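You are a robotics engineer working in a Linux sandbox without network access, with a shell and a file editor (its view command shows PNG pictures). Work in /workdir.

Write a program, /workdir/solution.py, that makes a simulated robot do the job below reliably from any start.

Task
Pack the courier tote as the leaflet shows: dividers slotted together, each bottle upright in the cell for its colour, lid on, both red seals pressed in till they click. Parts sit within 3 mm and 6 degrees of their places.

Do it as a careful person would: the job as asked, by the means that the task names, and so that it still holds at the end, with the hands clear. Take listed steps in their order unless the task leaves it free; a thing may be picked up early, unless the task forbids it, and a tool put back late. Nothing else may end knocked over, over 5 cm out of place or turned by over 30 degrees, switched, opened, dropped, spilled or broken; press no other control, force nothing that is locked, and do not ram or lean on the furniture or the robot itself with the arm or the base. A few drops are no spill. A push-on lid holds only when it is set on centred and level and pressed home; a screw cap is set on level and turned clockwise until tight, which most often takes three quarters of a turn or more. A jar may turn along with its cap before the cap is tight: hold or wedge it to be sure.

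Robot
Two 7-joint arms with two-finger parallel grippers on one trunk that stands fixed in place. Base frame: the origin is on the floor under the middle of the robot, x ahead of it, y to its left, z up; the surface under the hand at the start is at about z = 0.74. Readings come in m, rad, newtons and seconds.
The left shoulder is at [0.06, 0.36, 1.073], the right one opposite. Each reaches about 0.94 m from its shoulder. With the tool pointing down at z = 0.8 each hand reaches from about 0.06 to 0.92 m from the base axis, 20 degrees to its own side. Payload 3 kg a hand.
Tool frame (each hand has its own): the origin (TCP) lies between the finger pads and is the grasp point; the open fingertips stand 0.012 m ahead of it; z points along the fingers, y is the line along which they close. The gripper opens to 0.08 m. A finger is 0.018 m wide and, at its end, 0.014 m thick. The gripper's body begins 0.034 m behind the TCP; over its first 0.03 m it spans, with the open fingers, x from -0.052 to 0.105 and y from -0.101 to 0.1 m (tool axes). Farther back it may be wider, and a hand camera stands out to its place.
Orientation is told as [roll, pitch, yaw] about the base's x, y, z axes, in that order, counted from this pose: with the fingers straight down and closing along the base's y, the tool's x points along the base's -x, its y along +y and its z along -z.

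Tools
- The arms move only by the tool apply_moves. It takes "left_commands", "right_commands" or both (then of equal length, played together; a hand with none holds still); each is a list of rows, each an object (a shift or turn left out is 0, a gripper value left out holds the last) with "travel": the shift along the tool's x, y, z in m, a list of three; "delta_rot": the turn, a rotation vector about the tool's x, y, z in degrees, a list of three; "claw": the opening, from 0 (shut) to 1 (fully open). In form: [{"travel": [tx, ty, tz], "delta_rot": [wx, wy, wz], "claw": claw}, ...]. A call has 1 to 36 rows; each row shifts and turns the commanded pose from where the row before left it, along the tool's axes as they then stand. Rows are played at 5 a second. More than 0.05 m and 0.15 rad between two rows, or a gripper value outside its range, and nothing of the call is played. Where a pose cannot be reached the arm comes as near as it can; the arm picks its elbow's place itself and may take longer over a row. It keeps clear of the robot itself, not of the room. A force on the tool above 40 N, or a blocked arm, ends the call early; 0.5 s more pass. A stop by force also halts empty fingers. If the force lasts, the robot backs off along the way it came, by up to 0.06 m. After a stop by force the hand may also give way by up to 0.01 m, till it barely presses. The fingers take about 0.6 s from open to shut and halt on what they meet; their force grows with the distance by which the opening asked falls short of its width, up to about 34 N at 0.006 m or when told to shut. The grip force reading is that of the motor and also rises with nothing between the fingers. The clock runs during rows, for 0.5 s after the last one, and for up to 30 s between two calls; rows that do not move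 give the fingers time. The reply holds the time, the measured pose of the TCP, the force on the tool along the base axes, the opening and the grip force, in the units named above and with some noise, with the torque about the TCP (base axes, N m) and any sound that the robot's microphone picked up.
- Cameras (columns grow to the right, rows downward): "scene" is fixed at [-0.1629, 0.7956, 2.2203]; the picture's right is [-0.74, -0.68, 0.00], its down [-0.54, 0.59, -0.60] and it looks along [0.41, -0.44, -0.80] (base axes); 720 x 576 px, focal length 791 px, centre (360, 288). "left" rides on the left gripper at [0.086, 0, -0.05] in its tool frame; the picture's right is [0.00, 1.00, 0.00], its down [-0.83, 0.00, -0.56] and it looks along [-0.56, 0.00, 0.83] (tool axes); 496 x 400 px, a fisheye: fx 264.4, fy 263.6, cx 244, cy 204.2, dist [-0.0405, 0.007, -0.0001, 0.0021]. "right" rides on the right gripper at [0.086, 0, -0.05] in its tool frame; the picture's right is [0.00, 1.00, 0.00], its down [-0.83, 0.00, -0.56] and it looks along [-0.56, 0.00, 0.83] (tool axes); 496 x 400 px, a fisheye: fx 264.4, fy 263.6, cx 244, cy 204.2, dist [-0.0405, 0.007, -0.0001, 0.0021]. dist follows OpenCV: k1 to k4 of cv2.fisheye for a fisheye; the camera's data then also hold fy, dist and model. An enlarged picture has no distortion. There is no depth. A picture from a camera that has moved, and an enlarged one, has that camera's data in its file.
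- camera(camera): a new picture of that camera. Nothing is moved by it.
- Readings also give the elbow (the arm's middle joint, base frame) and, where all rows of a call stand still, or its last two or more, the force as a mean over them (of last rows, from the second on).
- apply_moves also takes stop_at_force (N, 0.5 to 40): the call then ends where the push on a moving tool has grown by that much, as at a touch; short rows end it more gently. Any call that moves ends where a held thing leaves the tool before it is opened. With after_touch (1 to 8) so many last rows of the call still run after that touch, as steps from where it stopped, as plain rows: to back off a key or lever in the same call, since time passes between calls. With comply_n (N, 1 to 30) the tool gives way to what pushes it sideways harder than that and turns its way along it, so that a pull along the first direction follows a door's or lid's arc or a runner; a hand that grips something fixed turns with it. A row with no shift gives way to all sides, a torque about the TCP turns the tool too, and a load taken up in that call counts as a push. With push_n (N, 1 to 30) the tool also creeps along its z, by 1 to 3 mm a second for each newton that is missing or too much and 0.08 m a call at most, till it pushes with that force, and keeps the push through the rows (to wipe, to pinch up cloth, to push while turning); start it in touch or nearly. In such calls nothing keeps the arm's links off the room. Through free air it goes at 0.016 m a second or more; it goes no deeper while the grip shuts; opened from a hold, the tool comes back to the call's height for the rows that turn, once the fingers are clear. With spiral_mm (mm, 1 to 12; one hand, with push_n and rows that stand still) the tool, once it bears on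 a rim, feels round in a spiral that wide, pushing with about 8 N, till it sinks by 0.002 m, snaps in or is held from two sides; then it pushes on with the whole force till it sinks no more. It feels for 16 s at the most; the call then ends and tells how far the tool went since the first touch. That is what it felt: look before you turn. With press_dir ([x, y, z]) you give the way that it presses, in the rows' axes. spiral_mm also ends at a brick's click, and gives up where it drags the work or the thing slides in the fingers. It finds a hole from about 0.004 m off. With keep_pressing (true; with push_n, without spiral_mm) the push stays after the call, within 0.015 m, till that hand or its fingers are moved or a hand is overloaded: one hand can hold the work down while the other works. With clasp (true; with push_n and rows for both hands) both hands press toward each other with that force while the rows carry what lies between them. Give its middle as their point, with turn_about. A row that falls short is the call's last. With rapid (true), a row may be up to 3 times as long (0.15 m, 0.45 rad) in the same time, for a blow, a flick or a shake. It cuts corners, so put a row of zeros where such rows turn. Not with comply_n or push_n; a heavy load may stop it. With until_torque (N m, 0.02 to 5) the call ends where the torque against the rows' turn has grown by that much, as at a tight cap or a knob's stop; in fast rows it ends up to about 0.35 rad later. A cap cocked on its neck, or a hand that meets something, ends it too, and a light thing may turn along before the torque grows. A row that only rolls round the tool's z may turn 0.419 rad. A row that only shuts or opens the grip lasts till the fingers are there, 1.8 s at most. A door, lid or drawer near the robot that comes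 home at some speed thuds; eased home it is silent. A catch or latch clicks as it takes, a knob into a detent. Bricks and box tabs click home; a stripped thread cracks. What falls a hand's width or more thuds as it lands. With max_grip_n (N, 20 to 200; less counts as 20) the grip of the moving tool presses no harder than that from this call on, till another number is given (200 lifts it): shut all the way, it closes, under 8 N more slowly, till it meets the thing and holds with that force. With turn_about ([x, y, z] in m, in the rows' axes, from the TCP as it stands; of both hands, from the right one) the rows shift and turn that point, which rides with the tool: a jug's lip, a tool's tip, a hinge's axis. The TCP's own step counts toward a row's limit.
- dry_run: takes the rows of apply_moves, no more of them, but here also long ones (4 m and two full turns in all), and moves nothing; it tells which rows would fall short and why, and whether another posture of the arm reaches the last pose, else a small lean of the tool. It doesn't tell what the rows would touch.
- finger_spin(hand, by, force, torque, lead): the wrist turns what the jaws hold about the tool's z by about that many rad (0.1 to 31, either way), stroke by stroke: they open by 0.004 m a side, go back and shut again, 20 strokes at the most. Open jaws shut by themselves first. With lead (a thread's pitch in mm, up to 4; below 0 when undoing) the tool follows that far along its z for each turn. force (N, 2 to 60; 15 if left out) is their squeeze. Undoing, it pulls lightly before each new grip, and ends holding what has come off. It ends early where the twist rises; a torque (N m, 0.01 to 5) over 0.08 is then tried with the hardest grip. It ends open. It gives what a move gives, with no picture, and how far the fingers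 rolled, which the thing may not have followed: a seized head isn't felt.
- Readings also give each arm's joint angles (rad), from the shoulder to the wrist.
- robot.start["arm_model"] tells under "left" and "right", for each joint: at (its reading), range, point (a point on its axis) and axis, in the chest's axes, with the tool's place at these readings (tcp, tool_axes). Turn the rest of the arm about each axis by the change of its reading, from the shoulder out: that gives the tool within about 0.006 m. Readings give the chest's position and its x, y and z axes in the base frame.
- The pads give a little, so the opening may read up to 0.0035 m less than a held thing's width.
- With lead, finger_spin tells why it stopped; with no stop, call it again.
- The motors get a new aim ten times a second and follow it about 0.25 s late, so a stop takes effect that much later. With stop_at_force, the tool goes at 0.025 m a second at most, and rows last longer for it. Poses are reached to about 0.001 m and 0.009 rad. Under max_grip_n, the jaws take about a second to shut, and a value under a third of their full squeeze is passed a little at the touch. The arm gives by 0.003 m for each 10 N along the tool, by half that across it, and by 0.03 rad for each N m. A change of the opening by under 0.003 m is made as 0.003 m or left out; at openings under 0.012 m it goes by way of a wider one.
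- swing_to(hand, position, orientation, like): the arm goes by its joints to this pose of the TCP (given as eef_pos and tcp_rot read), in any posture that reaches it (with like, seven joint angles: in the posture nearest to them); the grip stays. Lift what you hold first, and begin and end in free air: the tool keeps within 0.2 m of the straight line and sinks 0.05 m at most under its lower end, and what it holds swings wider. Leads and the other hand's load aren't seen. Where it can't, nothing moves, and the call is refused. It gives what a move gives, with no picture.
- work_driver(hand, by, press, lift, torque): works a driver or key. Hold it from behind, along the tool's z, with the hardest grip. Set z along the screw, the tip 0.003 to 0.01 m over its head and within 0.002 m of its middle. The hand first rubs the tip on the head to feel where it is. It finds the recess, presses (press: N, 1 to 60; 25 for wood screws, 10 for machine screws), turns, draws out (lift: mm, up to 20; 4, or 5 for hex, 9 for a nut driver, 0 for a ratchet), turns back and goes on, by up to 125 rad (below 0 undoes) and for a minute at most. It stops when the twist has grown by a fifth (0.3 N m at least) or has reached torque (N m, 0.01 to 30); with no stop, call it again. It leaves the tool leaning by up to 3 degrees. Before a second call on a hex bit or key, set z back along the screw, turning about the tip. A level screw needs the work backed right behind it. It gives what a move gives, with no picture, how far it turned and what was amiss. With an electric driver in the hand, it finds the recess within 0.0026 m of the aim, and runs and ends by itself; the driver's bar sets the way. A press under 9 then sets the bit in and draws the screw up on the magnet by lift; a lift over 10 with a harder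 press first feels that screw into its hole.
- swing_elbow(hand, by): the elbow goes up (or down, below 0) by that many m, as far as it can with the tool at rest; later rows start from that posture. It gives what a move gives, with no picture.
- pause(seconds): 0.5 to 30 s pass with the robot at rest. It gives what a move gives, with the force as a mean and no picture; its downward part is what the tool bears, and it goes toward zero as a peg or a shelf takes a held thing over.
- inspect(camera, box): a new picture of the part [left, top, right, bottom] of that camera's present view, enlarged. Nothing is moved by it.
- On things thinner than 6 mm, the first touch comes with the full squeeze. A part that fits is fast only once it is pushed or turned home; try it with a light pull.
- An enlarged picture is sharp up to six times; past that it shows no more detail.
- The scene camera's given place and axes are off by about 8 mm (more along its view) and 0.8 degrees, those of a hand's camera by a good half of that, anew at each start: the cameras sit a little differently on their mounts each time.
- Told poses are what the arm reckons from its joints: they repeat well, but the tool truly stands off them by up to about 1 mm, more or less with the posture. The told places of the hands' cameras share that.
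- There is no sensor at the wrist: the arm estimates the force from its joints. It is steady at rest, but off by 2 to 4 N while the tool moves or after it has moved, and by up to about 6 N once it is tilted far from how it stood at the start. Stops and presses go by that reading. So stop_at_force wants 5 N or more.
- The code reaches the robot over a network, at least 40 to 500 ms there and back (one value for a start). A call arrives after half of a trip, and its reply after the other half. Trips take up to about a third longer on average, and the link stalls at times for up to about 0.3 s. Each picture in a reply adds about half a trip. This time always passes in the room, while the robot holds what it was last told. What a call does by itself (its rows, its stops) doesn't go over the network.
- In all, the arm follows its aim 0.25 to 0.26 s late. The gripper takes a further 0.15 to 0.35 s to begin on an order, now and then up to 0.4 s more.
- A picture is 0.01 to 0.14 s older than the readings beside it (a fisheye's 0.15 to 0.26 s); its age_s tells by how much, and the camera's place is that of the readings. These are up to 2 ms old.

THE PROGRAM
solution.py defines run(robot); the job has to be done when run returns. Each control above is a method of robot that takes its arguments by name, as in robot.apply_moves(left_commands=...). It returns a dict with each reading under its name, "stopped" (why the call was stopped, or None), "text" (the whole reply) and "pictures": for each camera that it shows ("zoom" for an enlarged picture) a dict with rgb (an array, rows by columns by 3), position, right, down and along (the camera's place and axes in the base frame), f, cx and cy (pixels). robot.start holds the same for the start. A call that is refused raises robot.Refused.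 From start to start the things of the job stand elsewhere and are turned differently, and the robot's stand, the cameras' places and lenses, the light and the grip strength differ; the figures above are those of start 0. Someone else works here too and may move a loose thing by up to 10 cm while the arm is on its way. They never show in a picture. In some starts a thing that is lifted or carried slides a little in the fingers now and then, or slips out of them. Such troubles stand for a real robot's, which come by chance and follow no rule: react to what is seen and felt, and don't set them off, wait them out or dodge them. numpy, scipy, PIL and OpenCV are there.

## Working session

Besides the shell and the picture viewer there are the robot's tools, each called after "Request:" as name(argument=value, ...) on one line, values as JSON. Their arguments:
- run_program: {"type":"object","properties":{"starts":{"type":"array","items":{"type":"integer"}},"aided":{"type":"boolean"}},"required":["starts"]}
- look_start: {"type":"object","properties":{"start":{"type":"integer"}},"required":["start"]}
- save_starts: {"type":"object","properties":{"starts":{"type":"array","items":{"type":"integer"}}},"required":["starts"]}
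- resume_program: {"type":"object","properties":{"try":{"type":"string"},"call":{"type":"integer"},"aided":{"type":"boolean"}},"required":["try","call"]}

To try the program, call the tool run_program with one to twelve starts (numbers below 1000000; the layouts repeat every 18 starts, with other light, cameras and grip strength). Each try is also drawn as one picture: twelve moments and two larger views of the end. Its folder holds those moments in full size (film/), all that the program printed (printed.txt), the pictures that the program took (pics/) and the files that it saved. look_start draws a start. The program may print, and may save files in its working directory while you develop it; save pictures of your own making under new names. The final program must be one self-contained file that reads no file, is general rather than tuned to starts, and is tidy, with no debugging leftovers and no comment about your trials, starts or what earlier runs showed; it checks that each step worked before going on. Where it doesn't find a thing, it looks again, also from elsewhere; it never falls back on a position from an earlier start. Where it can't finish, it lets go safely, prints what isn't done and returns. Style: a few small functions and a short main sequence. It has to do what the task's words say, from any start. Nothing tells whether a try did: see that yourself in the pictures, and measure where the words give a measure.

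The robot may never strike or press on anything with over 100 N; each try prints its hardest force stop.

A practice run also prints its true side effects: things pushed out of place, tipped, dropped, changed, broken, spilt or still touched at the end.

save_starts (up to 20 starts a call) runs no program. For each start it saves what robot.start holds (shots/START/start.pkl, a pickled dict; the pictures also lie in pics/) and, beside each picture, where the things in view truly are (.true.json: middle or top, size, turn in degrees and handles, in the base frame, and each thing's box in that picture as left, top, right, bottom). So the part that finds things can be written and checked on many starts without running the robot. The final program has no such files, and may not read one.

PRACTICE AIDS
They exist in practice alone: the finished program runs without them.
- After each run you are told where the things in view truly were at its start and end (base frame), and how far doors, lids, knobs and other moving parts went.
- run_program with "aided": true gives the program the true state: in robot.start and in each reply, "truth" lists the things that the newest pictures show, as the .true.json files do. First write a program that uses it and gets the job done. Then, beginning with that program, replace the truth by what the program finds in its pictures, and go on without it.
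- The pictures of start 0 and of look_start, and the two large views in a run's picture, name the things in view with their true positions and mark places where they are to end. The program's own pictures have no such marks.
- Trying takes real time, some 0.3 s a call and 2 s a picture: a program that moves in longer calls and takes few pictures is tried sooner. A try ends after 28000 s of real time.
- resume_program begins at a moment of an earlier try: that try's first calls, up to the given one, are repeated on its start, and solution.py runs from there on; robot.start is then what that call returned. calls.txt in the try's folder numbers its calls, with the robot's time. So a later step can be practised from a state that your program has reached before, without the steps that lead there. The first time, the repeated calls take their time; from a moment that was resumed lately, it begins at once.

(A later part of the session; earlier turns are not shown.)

```bash
cd /workdir && cat src/d_bench.py
```

```text
# ------------------------------------------------------------------ what stands where

SURVEY = {"right": [(0.52, -0.3), (0.78, -0.3), (0.52, -0.02)], "left": [(0.52, 0.3), (0.78, 0.34), (0.76, 0.06)]}
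AROUND_TOTE = mm((0, 70, 0), (140, 0, 0), (0, -70, 0), (-140, 0, 0))
OVER_TOTE = mm(*product(range(-130, 131, 5), range(-70, 71, 5), range(RIM - 2, 160, 5)))
MAP_STEP = 4 * MM
MAP_X, MAP_Y = np.meshgrid(*[np.arange(low, high, MAP_STEP) for low, high in WORK_AREA])


@lru_cache
def hand_points(opening):
    """Points on the hand's skin (tool frame), and the margin that each stands for."""
    points, margins = [], []
    for k, piece in enumerate(hand_pieces(opening)):
        low, high, step = piece.min(0), piece.max(0), (4 if k < 6 else 9) * MM
        cloud = np.array(list(product(*[np.linspace(a, b, int((b - a) / step) + 2) for a, b in zip(low, high)])))
        points.append(cloud[(np.isclose(cloud, low) | np.isclose(cloud, high)).any(1)])
        margins.append(np.full(len(points[-1]), 0 if k < 6 else 3 * MM))
    return np.vstack(points), np.concatenate(margins)


def columns(thing):
    """Each solid piece of the thing as its top and the half-planes that bound its plan."""
    for piece in thing.shape.solid or thing.shape.pieces:
        points = apply(thing.pose, piece)
        yield points[:, 2].max(), ConvexHull(points[:, :2]).equations


def gaps(thing, points):
    """How far those points lie outside the thing's plan."""
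    return np.min([(points[:, :2] @ sides[:, :2].T + sides[:, 2]).max(1) for _, sides in columns(thing)], axis=0)


def racked(rack, slot):
    shape = LONG_DIVIDER if slot == RACK_SLOTS[0] else SHORT_DIVIDER
    return Thing(shape, rack.pose @ frame(mm(slot, 0, RACK_FLOOR), 90))


class Bench:
    """What is known about the table and the parts on it."""

    def __init__(self, robot):
        self.left, self.right = self.arms = Arm(robot, "left"), Arm(robot, "right")
        self.left.other, self.right.other = self.right, self.left
        self.tote, self.loose, self.slots = None, [], list(RACK_SLOTS)
        self.seats = []             # the packed parts, posed in the tote's frame
        self.plan = None            # the plan that was chosen last
        self.held = None            # the plan for the part that is in a hand
        self.failures = []          # the arms and poses at which plans went wrong
        self.calibrated = self.surveyed = False
        self.back, self.room = np.full(len(MAP_Y), WORK_AREA[0][1]), None

    def of(self, *shapes):
        return [thing for thing in self.loose if thing.shape in shapes]

    def packed(self, *shapes):
        return [replace(part, pose=self.tote.pose @ part.pose) for part in self.seats
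                if part.shape in shapes or not shapes]

    def pack(self, shape, seat):
        self.seats.append(Thing(shape, seat))
        at = self.packed()[-1].at
        self.loose = [thing for thing in self.loose if np.linalg.norm(thing.at - at) > 0.02]

    def note_failure(self):
        plan, self.plan, self.surveyed = self.plan, None, False
        if plan and (plan is not self.held or plan.holds()):
            self.failures.append((plan.arm, plan.pose(plan.goal if plan is self.held else plan.start)))

    def failures_at(self, arm, pose):
        changes = [pose.numbers() - where.numbers() for who, where in self.failures if who is arm]
        return sum(np.linalg.norm(change[:3]) < 0.02 and np.linalg.norm(change[3:]) < 20 for change in changes)

    def arm_over(self, at):
        """The arm that is best placed to work straight down on that point, and its pose there."""
        options = [(arm, Pose(at, arm.middle_yaw(at) + 45 * arm.side)) for arm in self.arms]
        return min(options, key=lambda o: max(o[0].stretch(o[1]), 0.66) + 0.02 * o[0].parked)

    def survey(self, yaw):
        views, zooms = self.overview(yaw)
        self.find_tote(views)
        if not self.calibrated:
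            self.calibrate(views)
        self.take_stock(views)
        self.map_table(views)
        haunts = [(shape, lift) for lift in (0, RIM - LID_LIP + LID_TOP, 20) for shape in (SEAL, UPENDED)]
        self.search([[zoom] for zoom in zooms], 2, haunts, sure=0.7)
        self.surveyed = True

    def overview(self, yaw):
        """Views from over each part of the table, and enlarged ones of whatever might be a seal."""
        views, zooms, spotted = [], [], []
        for arm in self.arms[::-1]:
            poses = [arm.viewpoint(np.array([x, y, TABLE]), yaw * arm.side, 0.4, 10) for x, y in SURVEY[arm.name]]
            if self.seats:
                poses.append(arm.viewpoint(self.tote.at, yaw * arm.side, 0.36, 0, 26))
                poses += [arm.viewpoint(at, heading(self.tote.at - at) + yaw, 0.3, 15, 5)
                          for at in apply(self.tote.pose, AROUND_TOTE) if at[1] * arm.side > 0]
            for pose in filter(None, poses):
                arm.travel(pose)
                if arm.opening() < 0.07:
                    arm.grip(0.08)
                views.append(arm.look())
                zooms += [arm.look([spot], 35 * MM) for spot in self.red_spots(views[-1], spotted)]
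        return views, zooms

    @staticmethod
    def red_spots(view, spotted):
        """The view's red patches, each only as long as it hasn't been enlarged from two sides."""
        for spot in spots(view, SEAL):
            if np.linalg.norm(view.local(spot)) < 0.6 and sum(np.linalg.norm(spot - s) < 0.03 for s in spotted) < 2:
                spotted.append(spot)
                yield spot

    def find_tote(self, views):
        """Finds the tote, by its lid once that is on; its x axis points to the left at first and keeps its sense."""
        if not self.calibrated:
            found = [tote for view in views for tote in detect([view], TOTE, spread=(0.03, 0.03, 0.01, 0, 0, 0.3))]
        elif self.packed(LID):
            found = detect(views, LID, lift=RIM - LID_LIP)
        else:
            found = detect(views, TOTE) + [fit(replace(self.tote), views)]
        best = max(found, key=lambda thing: thing.seen, default=None)
        if best is None or best.seen < SURE:
            raise Trouble("the tote is not to be seen")
        former = self.tote.yaw if self.calibrated else 90
        self.tote = Thing(TOTE, frame([*best.at[:2], TABLE], former + wrap(2 * (best.yaw - former)) / 2))

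    def calibrate(self, views):
        """Finds, by the tote, how each camera sits on its hand."""
        top = self.tote.at + mm(0, 0, RIM)
        for arm in self.arms[::-1]:
            arm.mount, close = np.zeros(6), []
            for turn, height, pitch in ((100, 0.23, 0), (35, 0.3, 15), (-35, 0.2, 0), (-100, 0.25, 0), (0, 0.22, -20)):
                pose = arm.viewpoint(top, arm.middle_yaw(top) + turn * arm.side, height, pitch)
                if pose:
                    arm.travel(pose)
                    close.append(arm.look(self.tote.corners()))
            fit(self.tote, close, calibrate=True)
            fit(self.tote, close + [view for view in views if view.arm is arm], 4 * MM, calibrate=True)
            if min(match_edges(view, self.tote, 1.5 * MM)[1] for view in close) < SURE:
                raise Trouble("the views of the tote do not agree")
        self.calibrated = True

    def search(self, groups, count, level, askew=(), sure=SURE):
        """Lists the loose parts of a kind that there are so many of, from groups of views that are read together.

        Both level and askew tell how such a part may rest, as a shape and a height (mm), the likeliest first.
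        """
        known, found = [thing for thing in self.packed() + self.loose if thing.shape.name == level[0][0].name], []
        for haunts, spread in ((level, ON_TABLE), (askew, ASKEW)):
            for shape, lift in haunts:
                if len(found) + len(known) < count:
                    found += [thing for views in groups for thing in detect(views, shape, count, lift, spread)
                              if thing.seen > sure and self.possible(thing, found + known)]
                    found = distinct(found, 0.03)
        self.loose += found[:count - len(known)]

    def possible(self, thing, others):
        """Whether the thing is none of those others, nor a picture on a leaflet, nor inside the rack."""
        middle = thing.middle
        return (all(gaps(thing, other.middle[None])[0] > 8 * MM for other in others)
                and all(gaps(rack, middle[None])[0] > 0 or middle[2] > TABLE + 0.02 for rack in self.of(RACK))
                and middle[0] < np.interp(middle[1], MAP_Y[:, 0], self.back) + 0.02)

    def in_tote(self, thing):
        return (np.abs(apply(np.linalg.inv(self.tote.pose), thing.middle)[:2]) < mm(101, 51)).all()

    def take_stock(self, views):
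        """Lists the larger parts that are still to be packed, also those that have fallen somewhere."""
        self.loose = []
        self.search([views], 1, [(RACK, 0)])
        self.loose += [racked(rack, slot) for rack in self.of(RACK) for slot in self.slots]
        self.search([views], 1, [(LID, 0)], [(LID, lift) for lift in (10, 95, 50)])
        for colour, bottle in BOTTLES.items():
            space, packed = apply(self.tote.pose, OVER_TOTE), self.packed(bottle)
            if self.seats and len(packed) < 2:
                self.loose += tumbled(views, colour, space[gaps(packed[0], space) > -4 * MM] if packed else space)
            self.search([views], 2, [(bottle, 0), (FALLEN[colour], 0), (CAPS[colour], 0)],
                        [(FALLEN[colour], 15), (FALLEN[colour], 40), (bottle, 25)])
            for thing in self.of(bottle, CAPS[colour]):
                raised = thing.shape is bottle and fit(replace(thing, spread=UNTURNED), views, 6 * MM)
                if raised and raised.at[2] > TABLE + 7 * MM:
                    thing.pose = raised.pose
                else:
                    thing.shape, thing.at[2] = bottle, TABLE + FLOOR * MM * self.in_tote(thing)

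    def map_table(self, views):
        """Maps the leaflets' foot line, and the distance to anything unknown."""
        table = np.dstack([MAP_X, MAP_Y, np.full(MAP_X.shape, TABLE)])
        known = np.uint8(np.any([view.sample(view.mask("wood"), table) > 0.9 for view in views], axis=0))
        for thing in self.loose + [self.tote]:
            cells = (thing.corners()[:, :2] - [MAP_X[0, 0], MAP_Y[0, 0]]) / MAP_STEP
            plan = cv2.fillConvexPoly(np.zeros_like(known), cv2.convexHull(np.int32(cells)), 1)
            known |= cv2.dilate(plan, np.ones((5, 5)))
        hidden = cv2.blur(np.float32(known == 0), (26, 1), anchor=(0, 0)) > 0.9
        self.back = minimum_filter1d(np.where(hidden & (MAP_X > 0.7), MAP_X, WORK_AREA[0][1]).min(1), 9)
        self.room = cv2.distanceTransform(known, cv2.DIST_L2, 3) * MAP_STEP

    def room_at(self, points, without=None):
        """How far those points of the table are from anything that stands on it."""
        cells = (points[:, :2] - [MAP_X[0, 0], MAP_Y[0, 0]]) / MAP_STEP
        return np.min([map_coordinates(self.room, cells.T[::-1], order=0)]
                      + [gaps(thing, points) for thing in self.loose + [self.tote] if thing is not without], axis=0)

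    def free_places(self):
        """Places on the table with nothing around them, the roomiest first."""
        x, y = MAP_X[::12, ::12].ravel(), MAP_Y[::12, ::12].ravel()
        room = self.room_at(np.c_[x, y])
        rating = np.minimum(room, 0.15) - 0.25 * np.hypot(x - 0.55, y)
        return [np.array([x[k], y[k], TABLE]) for k in np.argsort(-rating) if room[k] > 0.06 and x[k] > 0.38]

    def clearance(self, arm, pose, hand, obstacles):
        """How far the hand at that pose, and on its way down to it, stays from everything."""
        points = np.vstack([apply(pose.tool(), hand[0]), arm.wrist(pose)])
        margins = np.r_[hand[1], [57 * MM] * 4]
        heights = points[:, 2] - margins
        if heights.min() < TABLE + 0.9 * MM:
            return -1.0
        leaning = np.interp(points[:, 1], MAP_Y[:, 0], self.back) + 0.6 * (heights - TABLE)
        least = (leaning - points[:, 0] - margins).min()
        for top, sides in obstacles:
            low = heights < top + 0.9 * MM
            if low.any():
                least = min(least, ((points[low, :2] @ sides[:, :2].T + sides[:, 2]).max(1) - margins[low]).min())
        return least


# ------------------------------------------------------------------ choosing a grasp

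@dataclass(eq=False)
class Hold:
    """A way to hold a part: the tool in the part's frame, and the openings that go with it."""
    tool: np.ndarray
    width: float
    spare: float                # added to the width on the way to the part
    slack: float                # added to it to let go
    cost: float = 0.0


@dataclass
class Plan:
    arm: Arm
    thing: Thing
    hold: Hold
    start: np.ndarray           # the part's pose, or one that looks the same
    goal: np.ndarray
    score: float
    guide: Thing = None         # what the part stands in, and is found by

    def pose(self, part):
        return self.arm.unwound(Pose.of(part @ self.hold.tool))

    def holds(self):
        return 0.6 * self.hold.width - MM < self.arm.opening() < self.hold.width + 4 * MM


def alike(pose, symmetry):
    return [pose @ frame(yaw=yaw) for yaw in range(0, 360, symmetry or 15)]


def standing(thing, pose):
    """The poses in which the thing would rest just as in that one."""
    return alike(pose, thing.shape.symmetry) if abs(pose[2, 2]) > 0.9 else [pose]


def best_pose(bench, arm, hold, parts, hand, obstacles, enough):
    """Of those poses of a part, the one at which the arm has most room and ease, with its score."""
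    rated = []
    for part in parts:
        pose = arm.unwound(Pose.of(part @ hold.tool))
        if arm.reaches(pose) and arm.reaches(pose.at_least(CRUISE)):
            room = bench.clearance(arm, pose, hand, obstacles)
            cost = arm.strain(pose) + bench.failures_at(arm, pose) ** 2
            if room > 0.15 * enough:
                rated.append((2 * np.sqrt(min(room / enough, 1.0)) + 10 * min(room, 0.02) - cost, part))
    return max(rated, key=lambda pair: pair[0], default=None)


def plans(bench, thing, holds, goals, enough=12 * MM):
    """The ways to bring the thing to one of the goals, best first."""
    others = [other for other in bench.loose + bench.packed() + [bench.tote] if other is not thing]
    obstacles = [column for other in others for column in columns(other)]
    starts = standing(thing, thing.pose)
    if thing.shape in FALLEN.values() and thing.spread is ASKEW:
        starts = [thing.pose @ frame(yaw=roll) for roll in (0, 10, -10, 20, -20)]
    found = []
    for hold in holds:
        hands = hand_points(hold.width + hold.spare), hand_points(hold.width + hold.slack)
        for arm in bench.arms:
            start = best_pose(bench, arm, hold, starts, hands[0], obstacles, max(enough, hold.spare - 2 * MM))
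            goal = start and best_pose(bench, arm, hold, goals, hands[1], obstacles, enough)
            if goal:
                score = start[0] + goal[0] - hold.cost - 0.3 * arm.parked
                found.append(Plan(arm, thing, hold, start[1], goal[1], score))
    return sorted(found, key=lambda plan: -plan.score)


def holding(at, yaw=0.0, pitch=0.0, shift=(0, 0, 0)):
    """The tool in a part's frame, turned about that point and then shifted along its own axes (mm)."""
    return Pose(mm(*at), yaw, pitch).tool() @ frame(mm(*shift))


def pinching(height, yaw, pitch):
    """The tool with its pads over a part's middle and their lowest corner that high (mm)."""
    half = 9 * (np.cos(np.radians(pitch)) + abs(np.sin(np.radians(pitch))))
    return holding((0, 0, height + half), yaw, pitch, (0, 0, -3))


DIVIDER_HOLDS = [Hold(holding((0, 0, DIVIDER_HEIGHT - 3)), 3 * MM, 18 * MM, 12 * MM)]
BOTTLE_HOLDS = [Hold(holding((0, 0, BOTTLE_HEIGHT - 6), 0, pitch, (off, 0, -8)), 22 * MM, 14 * MM, 2 * MM,
                     abs(pitch) / 20 + abs(off) / 15) for pitch in (0, -10, 10, -18, 20) for off in (0, -5, 5)]
CELL_HOLDS = [replace(hold, spare=4 * MM) for hold in BOTTLE_HOLDS] + [
    Hold(holding((0, 0, BOTTLE_HEIGHT - 6), yaw, 0, (off, 0, -8)), 22 * MM, 4 * MM, 2 * MM, 0.8)
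    for yaw in (0, 3, 6, 9, 12) for off in (-7, 7)]
FALLEN_HOLDS = [Hold(np.linalg.inv(FALLEN["pink"].rest) @ holding((-36, 0, 19), 180, pitch, (0, 0, -3)), 22 * MM,
                     spare * MM, 10 * MM, abs(pitch - 45) / 20 - spare / 30)
                for pitch in (35, 45, 55) for spare in (6, 14)]
FALLEN_LIFTS = [Hold(np.linalg.inv(FALLEN["pink"].rest) @ holding((middle, 0, 19), yaw + skew, pitch, (0, 0, -back)),
                     (width + abs(skew) / 2.5) * MM, spare * MM, 8 * MM,
                     (abs(pitch) + abs(skew) - spare + 4 * back - 12) / 30)
                for middle, width, back in ((0, 38, 3), (25, 38, 3), (-35, 22, 3), (-37, 22, 8)) for yaw in (0, 180)
                for pitch in (-20, 0, 20, 40) for skew, spare in ((0, 5), (0, 14), (-22, 6), (22, 6))]
LID_HOLDS = [Hold(pinching(LID_TOP + 2, yaw, pitch), width * MM, 10 * MM, 10 * MM, abs(pitch) / 25 + yaw / 200)
             for yaw, width in ((0, 14), (90, 70)) for pitch in (-12, -6, 0, 4, 8, 12, 18, 23, 27, 32)]
SEAL_HOLDS = [Hold(np.linalg.inv(SEAL.rest) @ pinching(1.5, 180, pitch), 16 * MM, 12 * MM, 10 * MM,
                   abs(pitch - 42) / 15) for pitch in (36, 42)]
UPENDED_LIFTS = [Hold(np.linalg.inv(UPENDED.rest) @ pinching(2.5, 0, pitch), 16 * MM, 12 * MM, 10 * MM)
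                 for pitch in (42, 20, 0, -18)]
SEAL_LIFTS = [Hold(np.linalg.inv(SEAL.rest) @ frame(mm(middle, 0, 0)) @ pinching(1.5, yaw + skew, pitch),
                   width * MM, 12 * MM, 10 * MM, abs(pitch) / 30 + abs(skew) / 30 + middle / 10)
              for yaws, middle, width, skews in (((0, 180), 0, 16, (0, -15, 15)), ((0, 180), 0, 22, (-30, 30, -45, 45)),
                                                 ((90, 270), 10, 36, (0, -15, 15)))
              for yaw in yaws for skew in skews for pitch in (-18, -9, 0, 15, 30, 42)]
```

```bash
cd /workdir && cat src/e_steps.py
```

```text
# ------------------------------------------------------------------ picking and placing

def measure(thing, views, sure=SURE):
    """Finds the thing again in close views; returns the motion from where it was thought to be."""
    again = fit(replace(thing, spread=ON_TABLE), views, 8 * MM)
    note('measure', thing, again)
    if (min(match_edges(view, again, 3 * MM)[1] for view in views) < sure
            or np.linalg.norm(again.middle - thing.middle) > 0.03):
        raise Trouble(f"the {thing.shape.name} is not where it was")
    change = again.pose @ np.linalg.inv(thing.pose)
    thing.pose = again.pose
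    return change


def examine(arm, thing, like):
    """A close view of the whole thing, with the hand held much like that."""
    corners = thing.corners()
    top = np.r_[thing.middle[:2], thing.top]
    height = max(0.15 + 0.3 * np.ptp(corners, axis=0).max(), CRUISE - 0.02 - top[2])
    pose = arm.viewpoint(top, like.yaw, height, like.pitch)
    if pose is None:
        raise Trouble(f"the {arm.name} camera can't get close enough")
    if arm.wound_up():
        arm.park()
    arm.travel(pose)
    return arm.look(corners)


def choose(bench, things, holds, goals, enough=12 * MM):
    """The best plan for any of those things that its arm can follow."""
    options = [plan for thing in things for plan in plans(bench, thing, holds, goals, enough)]
    for plan in sorted(options, key=lambda plan: -plan.score)[:8]:
        start, goal = plan.pose(plan.start), plan.pose(plan.goal)
        note('plan', plan, start, goal)
        if plan.arm.can_follow(via_cruise(plan.arm.pose(), start) + via_cruise(start, goal)):
            bench.plan = plan
            return plan
    return None


def arrange(bench, things, holds, goals, enough=12 * MM, lifts=None):
    """A plan for one of the things; if there is no fair one, one of them is first set down at a better place."""
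    if not things:
        raise Trouble("the part is not to be seen")
    plan = choose(bench, [thing for thing in things if thing.spread is not ASKEW], holds, goals, enough)
    for thing in things:
        if plan is None or plan.score < 0.5:
            places = (frame(at, yaw) @ thing.shape.rest for at in bench.free_places()[:12]
                      for yaw in range(0, 360 if thing.shape.symmetry else 1, 45))
            good = islice((place for place in places if any(
                plan.score > 2.5 for plan in plans(bench, replace(thing, pose=place), holds, goals, enough))), 12)
            aside = choose(bench, [thing], lifts or holds, [pose for place in good for pose in standing(thing, place)])
            if aside:
                pick(bench, aside)
                set_down(bench, aside)
                plan = choose(bench, [thing], holds, goals, enough)
    if plan is None and lifts and not pull_tote(bench, things[0]) and things[0].shape.symmetry:
        shove(bench, things[0])
    if plan is None:
        raise Trouble(f"no hand can bring the {things[0].shape.name} to its place")
    return plan


def pull_tote(bench, thing):
    """Draws the tote away from a thing that lies close by it; tells whether there was any use in that."""
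    ground = apply(bench.tote.pose, mm(*product(np.linspace(-101, 101, 21), np.linspace(-51, 51, 11), [0])))
    shifts = [apply(frame(yaw=yaw), mm(length, 0, 0)) for length in range(40, 130, 20) for yaw in range(0, 360, 10)]
    free = [shift for shift in shifts if all(bench.room_at(ground + share * shift, bench.tote).min() > 0.01 * share
                                             for share in (0.25, 0.5, 0.75, 1))]
    shift = max(free, key=lambda shift: min(gaps(thing, ground + shift).min(), 0.07), default=np.zeros(3))
    if not gaps(thing, ground).min() < min(0.05, gaps(thing, ground + shift).min() - 0.02):
        return False
    at, opening = (mm(0, 0, RIM + 17), 26 * MM) if bench.packed(LID) else (mm(0, 49.75, RIM - 1), 14 * MM)
    arm, _ = bench.arm_over(bench.tote.at + mm(0, 0, RIM))
    pose = min((arm.unwound(Pose(apply(side, at), heading(side[:3, 0]))) for side in alike(bench.tote.pose, 180)),
               key=arm.strain)
    arm.travel(pose.up(0.06))
    arm.grip(opening)
    if not arm.feel(pose):
        arm.grip(0)
        arm.feel(replace(arm.pose(), at=pose.at + shift), force=20)
        note('pulled', shift, arm.pose().at - pose.at, arm.opening(), arm.read('wrist_force'))
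        arm.grip(opening)
    return True


def shove(bench, thing):
    """Pushes a lying thing with the shut fingers toward where there is more room to take hold of it."""
    middle, radius = np.r_[thing.middle[:2], TABLE], thing.shape.rest[2, 3]
    ways = [apply(frame(yaw=yaw), [1, 0, 0]) for yaw in range(0, 360, 15)]
    rooms = [bench.room_at(middle + np.outer([0.05, 0.1], way), thing) for way in ways]
    for way, room in sorted(zip(ways, rooms), key=lambda pair: -pair[1].sum()):
        line = middle - np.outer(np.arange(0, 0.1, 2 * MM), way)
        behind = np.linalg.inv(thing.pose) @ frame(line[np.argmax(gaps(thing, line) > 0.02)], heading(way))
        holds = [Hold(behind @ pinching(radius / MM / 2, yaw, pitch), 0, 0, 0, abs(pitch) / 30)
                 for yaw in range(0, 360, 30) for pitch in (-25, -12, 0, 12, 25, 40)]
        plan = room.min() > radius and choose(bench, [thing], holds, [frame(0.1 * way) @ thing.pose])
        if plan:
            plan.arm.travel(plan.pose(plan.start).up(0.12))
            plan.arm.grip(0)
            if not plan.arm.feel(plan.pose(plan.start)):
                plan.arm.feel(plan.pose(plan.goal))
            note('shoved', plan.arm.pose().at - plan.pose(plan.goal).at)
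            return


def grasp(bench, plan, guide=None):
    """Takes hold of the planned thing, which may be found by a guide that it stands in."""
    arm, hold, thing = plan.arm, plan.hold, plan.thing
    sure = 0.3 if thing.spread is ASKEW else SURE       # what lies askew is partly hidden by what it leans on
    views = [examine(arm, guide or thing, plan.pose(plan.start))]
    plan.start = measure(guide or thing, views, sure) @ plan.start
    arm.move(plan.pose(plan.start).up(0.07), opening=hold.width + hold.spare)
    blocked = arm.feel(plan.pose(plan.start).up(28 * MM), step=10 * MM)
    if not blocked and not guide:
        plan.start = measure(thing, views + [arm.look(thing.corners())], sure) @ plan.start
    if blocked or arm.feel(plan.pose(plan.start).up(8 * MM)) or arm.feel(plan.pose(plan.start)):
        raise Trouble(f"the hand met something on its way to the {thing.shape.name}")
    arm.grip(0)
    if not plan.holds():
        arm.grip(hold.width + hold.spare)
        raise Trouble(f"the fingers missed the {thing.shape.name}")
    off = np.linalg.inv(plan.start @ hold.tool) @ arm.tool()    # the pads centre the thing along their y
    plan.hold = replace(hold, tool=hold.tool @ frame(off[:3, 3] * [1, 0, 1], pitch=np.degrees(off[0, 2])))
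    bench.loose.remove(thing)
    bench.held, plan.guide = plan, guide
    note('gripped', plan)


def pick(bench, plan, guide=None):
    grasp(bench, plan, guide)
    arm = plan.arm
    if arm.feel(arm.pose().up(18 * MM), force=15) or arm.move(arm.pose().at_least(CRUISE)):
        raise Trouble(f"the {plan.thing.shape.name} is caught")


def bring(plan, height, into=None):
    """Carries what is held over its place, and looks again at what it is to go into."""
    arm = plan.arm
    arm.travel(plan.pose(plan.goal).up(height))
    if into:
        view = arm.look(into.corners())
        view.hide(arm.tool() @ np.linalg.inv(plan.hold.tool), plan.thing.shape.pieces)
        plan.goal = measure(into, [view]) @ plan.goal
    note('brought', plan)


def lower(plan, stages):
    """Goes down in stages (mm over the goal), setting the hand right at each; returns how high it ended."""
    arm, goal = plan.arm, plan.pose(plan.goal)
    for height in stages:
        if not plan.holds():
            raise Trouble("the part slipped out of the fingers")
        if arm.feel(goal.up(height * MM), step=(5 if height > 2 else 1.5) * MM):
            break
    note('lowered', arm, goal)
    return arm.pose().at[2] - goal.at[2]


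def let_go(bench, plan):
    arm = plan.arm
    arm.grip(plan.hold.width + plan.hold.slack)
    plan.thing.pose, plan.thing.spread, bench.held = plan.goal, ON_TABLE, None
    bench.loose.append(plan.thing)
    if arm.feel(arm.pose().up(22 * MM)):
        raise Trouble("the hand caught on something")


def set_down(bench, plan, into=None):
    bring(plan, 0.125 if into else 0.05, into)
    lower(plan, (25, 4, -1))
    let_go(bench, plan)


def put_back(bench):
    """Returns what a hand still holds to where it was taken from."""
    plan = bench.held
    if plan and plan.holds():
        plan.goal = plan.start
        set_down(bench, plan, plan.guide)
    bench.held = None


def put_aside(bench):
    """Sets what a hand still holds on a free part of the table."""
    for at in bench.free_places()[:1] if bench.held else ():
        bench.held.start[:2, 3], bench.held.guide = at[:2], None
        put_back(bench)


def touch(bench, top, over=5 * MM):
    """Sets the shut fingers lightly on a point; returns the arm, and how much higher they came to rest."""
    arm, goal = bench.arm_over(top + mm(0, 0, 12))
    arm.travel(goal.up(over + 0.04))
    arm.grip(0)
    if not arm.feel(goal.up(over)):
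        arm.feel(goal.up(-5 * MM), 8, 1.5 * MM)
    note('pressed', arm, goal)
    return arm, arm.pose().at[2] - goal.at[2]


def push(arm, force):
    """Presses on with that force; tells whether something clicked."""
    arm.play([{}] * 4, push_n=force)
    note('pushed', force, arm.pose().at, arm.read('wrist_force'))
    return any(sound in arm.reading["text"] for sound in ("snap", "click"))


# ------------------------------------------------------------------ the job

def pack_divider(bench, slot, x):
    shape, yaw, short = (LONG_DIVIDER, 0, 8) if slot == RACK_SLOTS[0] else (SHORT_DIVIDER, 90, 17)
    seat = frame(mm(x, 0, FLOOR), yaw)
    if slot in bench.slots:
        if not bench.of(RACK):
            raise Trouble("the rack is not to be seen")
        rack = bench.of(RACK)[0]
        divider = min(bench.of(shape), key=lambda thing: np.linalg.norm(thing.at - racked(rack, slot).at))
        divider.pose = racked(rack, slot).pose
        plan = choose(bench, [divider], DIVIDER_HOLDS, alike(bench.tote.pose @ seat @ frame(mm(0, 0, short)), 180))
        if plan is None:
            raise Trouble("no hand can bring the divider to the tote")
        pick(bench, plan, rack)
        bring(plan, 0.125, bench.tote)
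        if lower(plan, (102 - short, 82 - short, 67 - short, 6, 0)) > 6 * MM:
            raise Trouble("the divider did not go in")
        bench.slots.remove(slot)
        let_go(bench, plan)
    if abs(touch(bench, apply(bench.tote.pose @ seat, mm(0, 0, DIVIDER_HEIGHT)), 18 * MM)[1]) > 2.5 * MM:
        raise Trouble("the divider does not sit at its height")
    bench.pack(shape, seat)


def stand_up(bench, bottles):
    """Sets one of those bottles upright on a free part of the table."""
    goals = [pose for at in bench.free_places()[:8] for pose in alike(frame(at), 30)]
    if any(bottle.shape in BOTTLES.values() for bottle in bottles):
        plan = arrange(bench, bottles, BOTTLE_HOLDS, goals, 4 * MM)
    else:
        plan = arrange(bench, bottles, FALLEN_HOLDS, goals, lifts=FALLEN_LIFTS)
    pick(bench, plan)
    set_down(bench, plan)
    plan.thing.shape = BOTTLES[plan.thing.shape.colour]


def off_centre(bench, bottle, seat):
    """The shift that would bring a bottle in the tote to its seat."""
    arm, pose = bench.arm_over(bench.tote.at + mm(0, 0, RIM))
    view = examine(arm, bench.tote, pose)
    cap = Thing(CAPS[bottle.shape.colour], measure(bench.tote, [view]) @ bottle.pose)
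    measure(cap, [view], 0.75)
    bottle.pose = cap.pose
    note('off_centre', np.round(1000 * ((bench.tote.pose @ seat)[:3, 3] - bottle.at), 1))
    return (bench.tote.pose @ seat)[:3, 3] - bottle.at


def rock(bench, bottle, seat, shift):
    """Tips a bottle against the corner that it stands too near for the fingers, so that its foot slides off it."""
    arm, _ = bench.arm_over(bench.tote.at + mm(0, 0, RIM))
    way = bench.tote.pose[:3, :2] @ np.sign(seat[:2, 3]) / np.sqrt(2)
    at = bottle.at + mm(0, 0, BOTTLE_HEIGHT - 1) - 23 * MM * way
    pose = min((arm.unwound(Pose(at, heading(way) + turn)) for turn in (0, 180)), key=arm.strain)
    arm.travel(pose.up(0.04))
    arm.grip(0)
    if not arm.feel(pose):
        arm.feel(replace(pose, at=at + min(13 * MM + shift @ way, 10 * MM) * way + mm(0, 0, 6)), step=1.5 * MM)
        note('rocked', 1000 * (arm.pose().at - at), arm.read('wrist_force'))
        arm.feel(pose.up(10 * MM), step=1.5 * MM)


def centre(bench, bottle, seat):
    """Shifts a bottle to the middle of its cell."""
    for tolerance in mm(2, 2, 2, 2.4, 2.4, 2.7):
        shift = off_centre(bench, bottle, seat)
        if np.linalg.norm(shift) < tolerance:
            return
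        plan = choose(bench, [bottle], CELL_HOLDS, alike(frame(shift) @ bottle.pose, 0), 4 * MM)
        if plan:
            grasp(bench, plan, bench.tote)
            plan.goal[:3, 3] = plan.start[:3, 3] + shift
            plan.arm.feel(plan.arm.pose().up(22 * MM), force=15)
            lower(plan, (22, 12, 3, -3))
            let_go(bench, plan)
        else:
            rock(bench, bottle, seat, shift)
    raise Trouble(f"the {bottle.shape.name} does not stay in the middle of its cell")


def next_cell(bench):
    """The first empty cell; but one whose bottle lies hemmed in waits until the others are out of the way."""
    empty = [(colour, seat) for colour, seat in CELLS if not any(part.pose is seat for part in bench.seats)]
    for colour, seat in empty:
        lifts = (plan for bottle in bench.of(FALLEN[colour])
                 for plan in plans(bench, bottle, FALLEN_LIFTS, [bottle.pose]))
        if bench.of(BOTTLES[colour]) or any(plan.score > 3.5 for plan in lifts):
            return colour, seat
    return empty[0]


def pack_bottle(bench):
    for bottle in bench.of(*BOTTLES.values(), *FALLEN.values()):
        if bottle.top > TABLE + (RIM - 2) * MM:
            stand_up(bench, [bottle])
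    colour, seat = next_cell(bench)
    note('cell', colour, seat[:2, 3])
    if not bench.of(BOTTLES[colour]):
        stand_up(bench, bench.of(FALLEN[colour]))
    bottle = next(filter(bench.in_tote, bench.of(BOTTLES[colour])), None)
    if bottle is None or np.linalg.norm(off_centre(bench, bottle, seat)) > 0.02:
        things, holds = ([bottle], CELL_HOLDS) if bottle else (bench.of(BOTTLES[colour]), BOTTLE_HOLDS)
        plan = arrange(bench, things, holds, alike(bench.tote.pose @ seat, 0), 4 * MM)
        pick(bench, plan, bottle and bench.tote)
        bring(plan, 0.115, bench.tote)
        if lower(plan, (100, 65, 26, 12, 3, -3)) > 12 * MM:
            raise Trouble("the bottle did not go in")
        let_go(bench, plan)
        bottle = plan.thing
    centre(bench, bottle, seat)
    bench.pack(bottle.shape, seat)


def check_cells(bench):
    """Looks at each packed bottle once more, and packs it anew if it has been shifted since."""
    for part in [part for part in bench.seats if part.shape in BOTTLES.values()]:
        bottle = replace(part, pose=bench.tote.pose @ part.pose)
        if np.linalg.norm(off_centre(bench, bottle, part.pose)) > 2 * MM:
            bench.seats.remove(part)
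            bench.loose.append(bottle)
            pack_bottle(bench)
    while len(bench.packed(*BOTTLES.values())) < len(CELLS):
        pack_bottle(bench)


def close_lid(bench):
    seat = frame(mm(0, 0, RIM - LID_LIP))
    plan = arrange(bench, bench.of(LID), LID_HOLDS, alike(bench.tote.pose @ seat, 180))
    plan.goal = measure(bench.tote, [examine(plan.arm, bench.tote, plan.pose(plan.goal))]) @ plan.goal
    pick(bench, plan)
    bring(plan, 0.05)
    if not -2 * MM < lower(plan, (25, 10, 3, -4)) < 14 * MM:
        raise Trouble("the lid did not come to lie on the tote")
    let_go(bench, plan)
    handle = apply(plan.goal, mm(0, 0, HANDLE_TOP))
    arm, _ = touch(bench, handle, 10 * MM)
    push(arm, 15)
    if abs(arm.pose().at[2] - 12 * MM - handle[2]) > 2 * MM:
        raise Trouble("the lid is not seated")
    bench.pack(LID, seat)


def find_lid(bench, arm, yaw):
    """Measures the closed tote by its lid; returns the view and the motion from where it was thought to be."""
    lid = bench.packed(LID)[0]
    view = examine(arm, lid, Pose(lid.at, yaw))
    change = measure(lid, [view])
    bench.tote.pose = change @ bench.tote.pose
    return view, change


def allow_for_slide(plan):
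    """Looks at the seal in the hand, and shifts its goal if it has slid across its pin."""
    arm, held = plan.arm, plan.arm.tool() @ np.linalg.inv(plan.hold.tool)
    tries = [Thing(replace(SEAL, colour="glossy red"), frame(mm(0, 0, -sunk)) @ held, spread=UNTURNED)
             for sunk in (0, 3, 6, 9)]
    view = arm.look(tries[1].corners(), 10 * MM)
    seal = max((fit(guess, [view], 4 * MM) for guess in tries), key=lambda thing: thing.seen)
    ahead = apply(frame(yaw=arm.pose().yaw), [1, 0, 0])
    slide = (seal.at - held[:3, 3]) @ ahead
    note('slide', np.round(slide * 1000, 1), np.round((seal.at - held[:3, 3]) * 1000, 1), seal.seen)
    if seal.seen < 0.8:
        raise Trouble("the seal has turned in the fingers")
    if abs(slide) > 2.2 * MM:
        plan.goal = frame(-slide * ahead) @ plan.goal


def find_hole(plan):
    """Lowers the seal's pin into its hole; where it meets the rim, tries again a little to each side."""
    aim = plan.goal
    for x, y in ((0, 0), (1.2, 0), (-1.2, 0), (0, 1.2), (0, -1.2)):
        plan.goal = frame(mm(x, y, 0)) @ aim
        if lower(plan, (26, 15, 0)) < 6 * MM:
            return
    raise Trouble("the seal did not go in")


def lay_down(bench, seals):
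    """Tilts a seal that stands on its head so far that it topples onto its side."""
    goals = [frame(at + mm(0, 0, 11), yaw, 120) for at in bench.free_places()[:8] for yaw in range(0, 360, 45)]
    plan = arrange(bench, seals, UPENDED_LIFTS[:1], goals, lifts=UPENDED_LIFTS)
    pick(bench, plan)
    set_down(bench, plan)


def insert_seal(bench, seat):
    if bench.of(UPENDED):
        lay_down(bench, bench.of(UPENDED))
        bench.survey(0)
    goals = alike(bench.tote.pose @ seat @ frame(mm(0, 0, 8)), 0)
    plan = arrange(bench, bench.of(SEAL), SEAL_HOLDS, goals, 6 * MM, SEAL_LIFTS)
    arm = plan.arm
    plan.goal = find_lid(bench, arm, plan.pose(plan.goal).yaw)[1] @ plan.goal
    pick(bench, plan)
    bring(plan, 0.04)
    allow_for_slide(plan)
    find_hole(plan)
    let_go(bench, plan)


def press_seal(bench, x):
    seat = frame(mm(x, 0, RIM - LID_LIP + LID_TOP + 8))
    for inserted in (False, True):
        arm, pose = bench.arm_over(bench.tote.at + mm(0, 0, RIM))
        view, _ = find_lid(bench, arm, pose.yaw)
        head = apply(bench.tote.pose @ seat, mm(0, 0, 8))
        if view.sample(view.mask("glossy red"), head[None, None]) > 0.5:
            break
        if inserted:
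            raise Trouble("the seal is not in its hole")
        insert_seal(bench, seat)
    arm, height = touch(bench, head, 14 * MM)
    if height < -3 * MM or not any(push(arm, force) for force in (22, 26, 30)):
        raise Trouble("the seal did not click")
    bench.pack(SEAL, seat)


def steps():
    """The leaflet's steps in their order, each as its name, its function and its arguments."""
    for slot, x in zip(RACK_SLOTS, (0, -PITCH, 0, PITCH)):
        yield "divider", pack_divider, (slot, x)
    for _ in CELLS:
        yield "bottle", pack_bottle, ()
    yield "check of the cells", check_cells, ()
    yield "lid", close_lid, ()
    for x in (HOLE_X, -HOLE_X):
        yield "seal", press_seal, (x,)


def persist(bench, step, arguments, troubles):
    """Does a step; after each mishap the hands are freed and the table is surveyed anew, from another side."""
    for yaw in (0, 0, 30, -30, 15, -15) * 2:
        try:
            if not bench.surveyed:
                put_back(bench)
                bench.survey(yaw)
                note('stock', [(t.shape.name, np.round(t.middle, 3).tolist(), round(float(t.seen), 2)) for t in bench.loose])
            note('step', step.__name__, arguments)
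            step(bench, *arguments)
            return True
        except troubles as trouble:
            print(f"Starting this step over: {trouble}.")
            note('NOTE', trouble)
            note('trouble', bench)
            bench.note_failure()
    return False


def run(robot):
    bench, todo = Bench(robot), list(steps())
    troubles = (Trouble, robot.Refused, ValueError)     # the last is raised by a fit to a picture that shows too little
    while todo and persist(bench, *todo[0][1:], troubles):
        todo.pop(0)
    for finish in (lambda: put_back(bench), lambda: put_aside(bench), bench.left.park, bench.right.park):
        with suppress(*troubles):
            finish()
    print("Not done: " + ", ".join(name for name, *_ in todo) if todo else "The tote is packed and sealed.")
```

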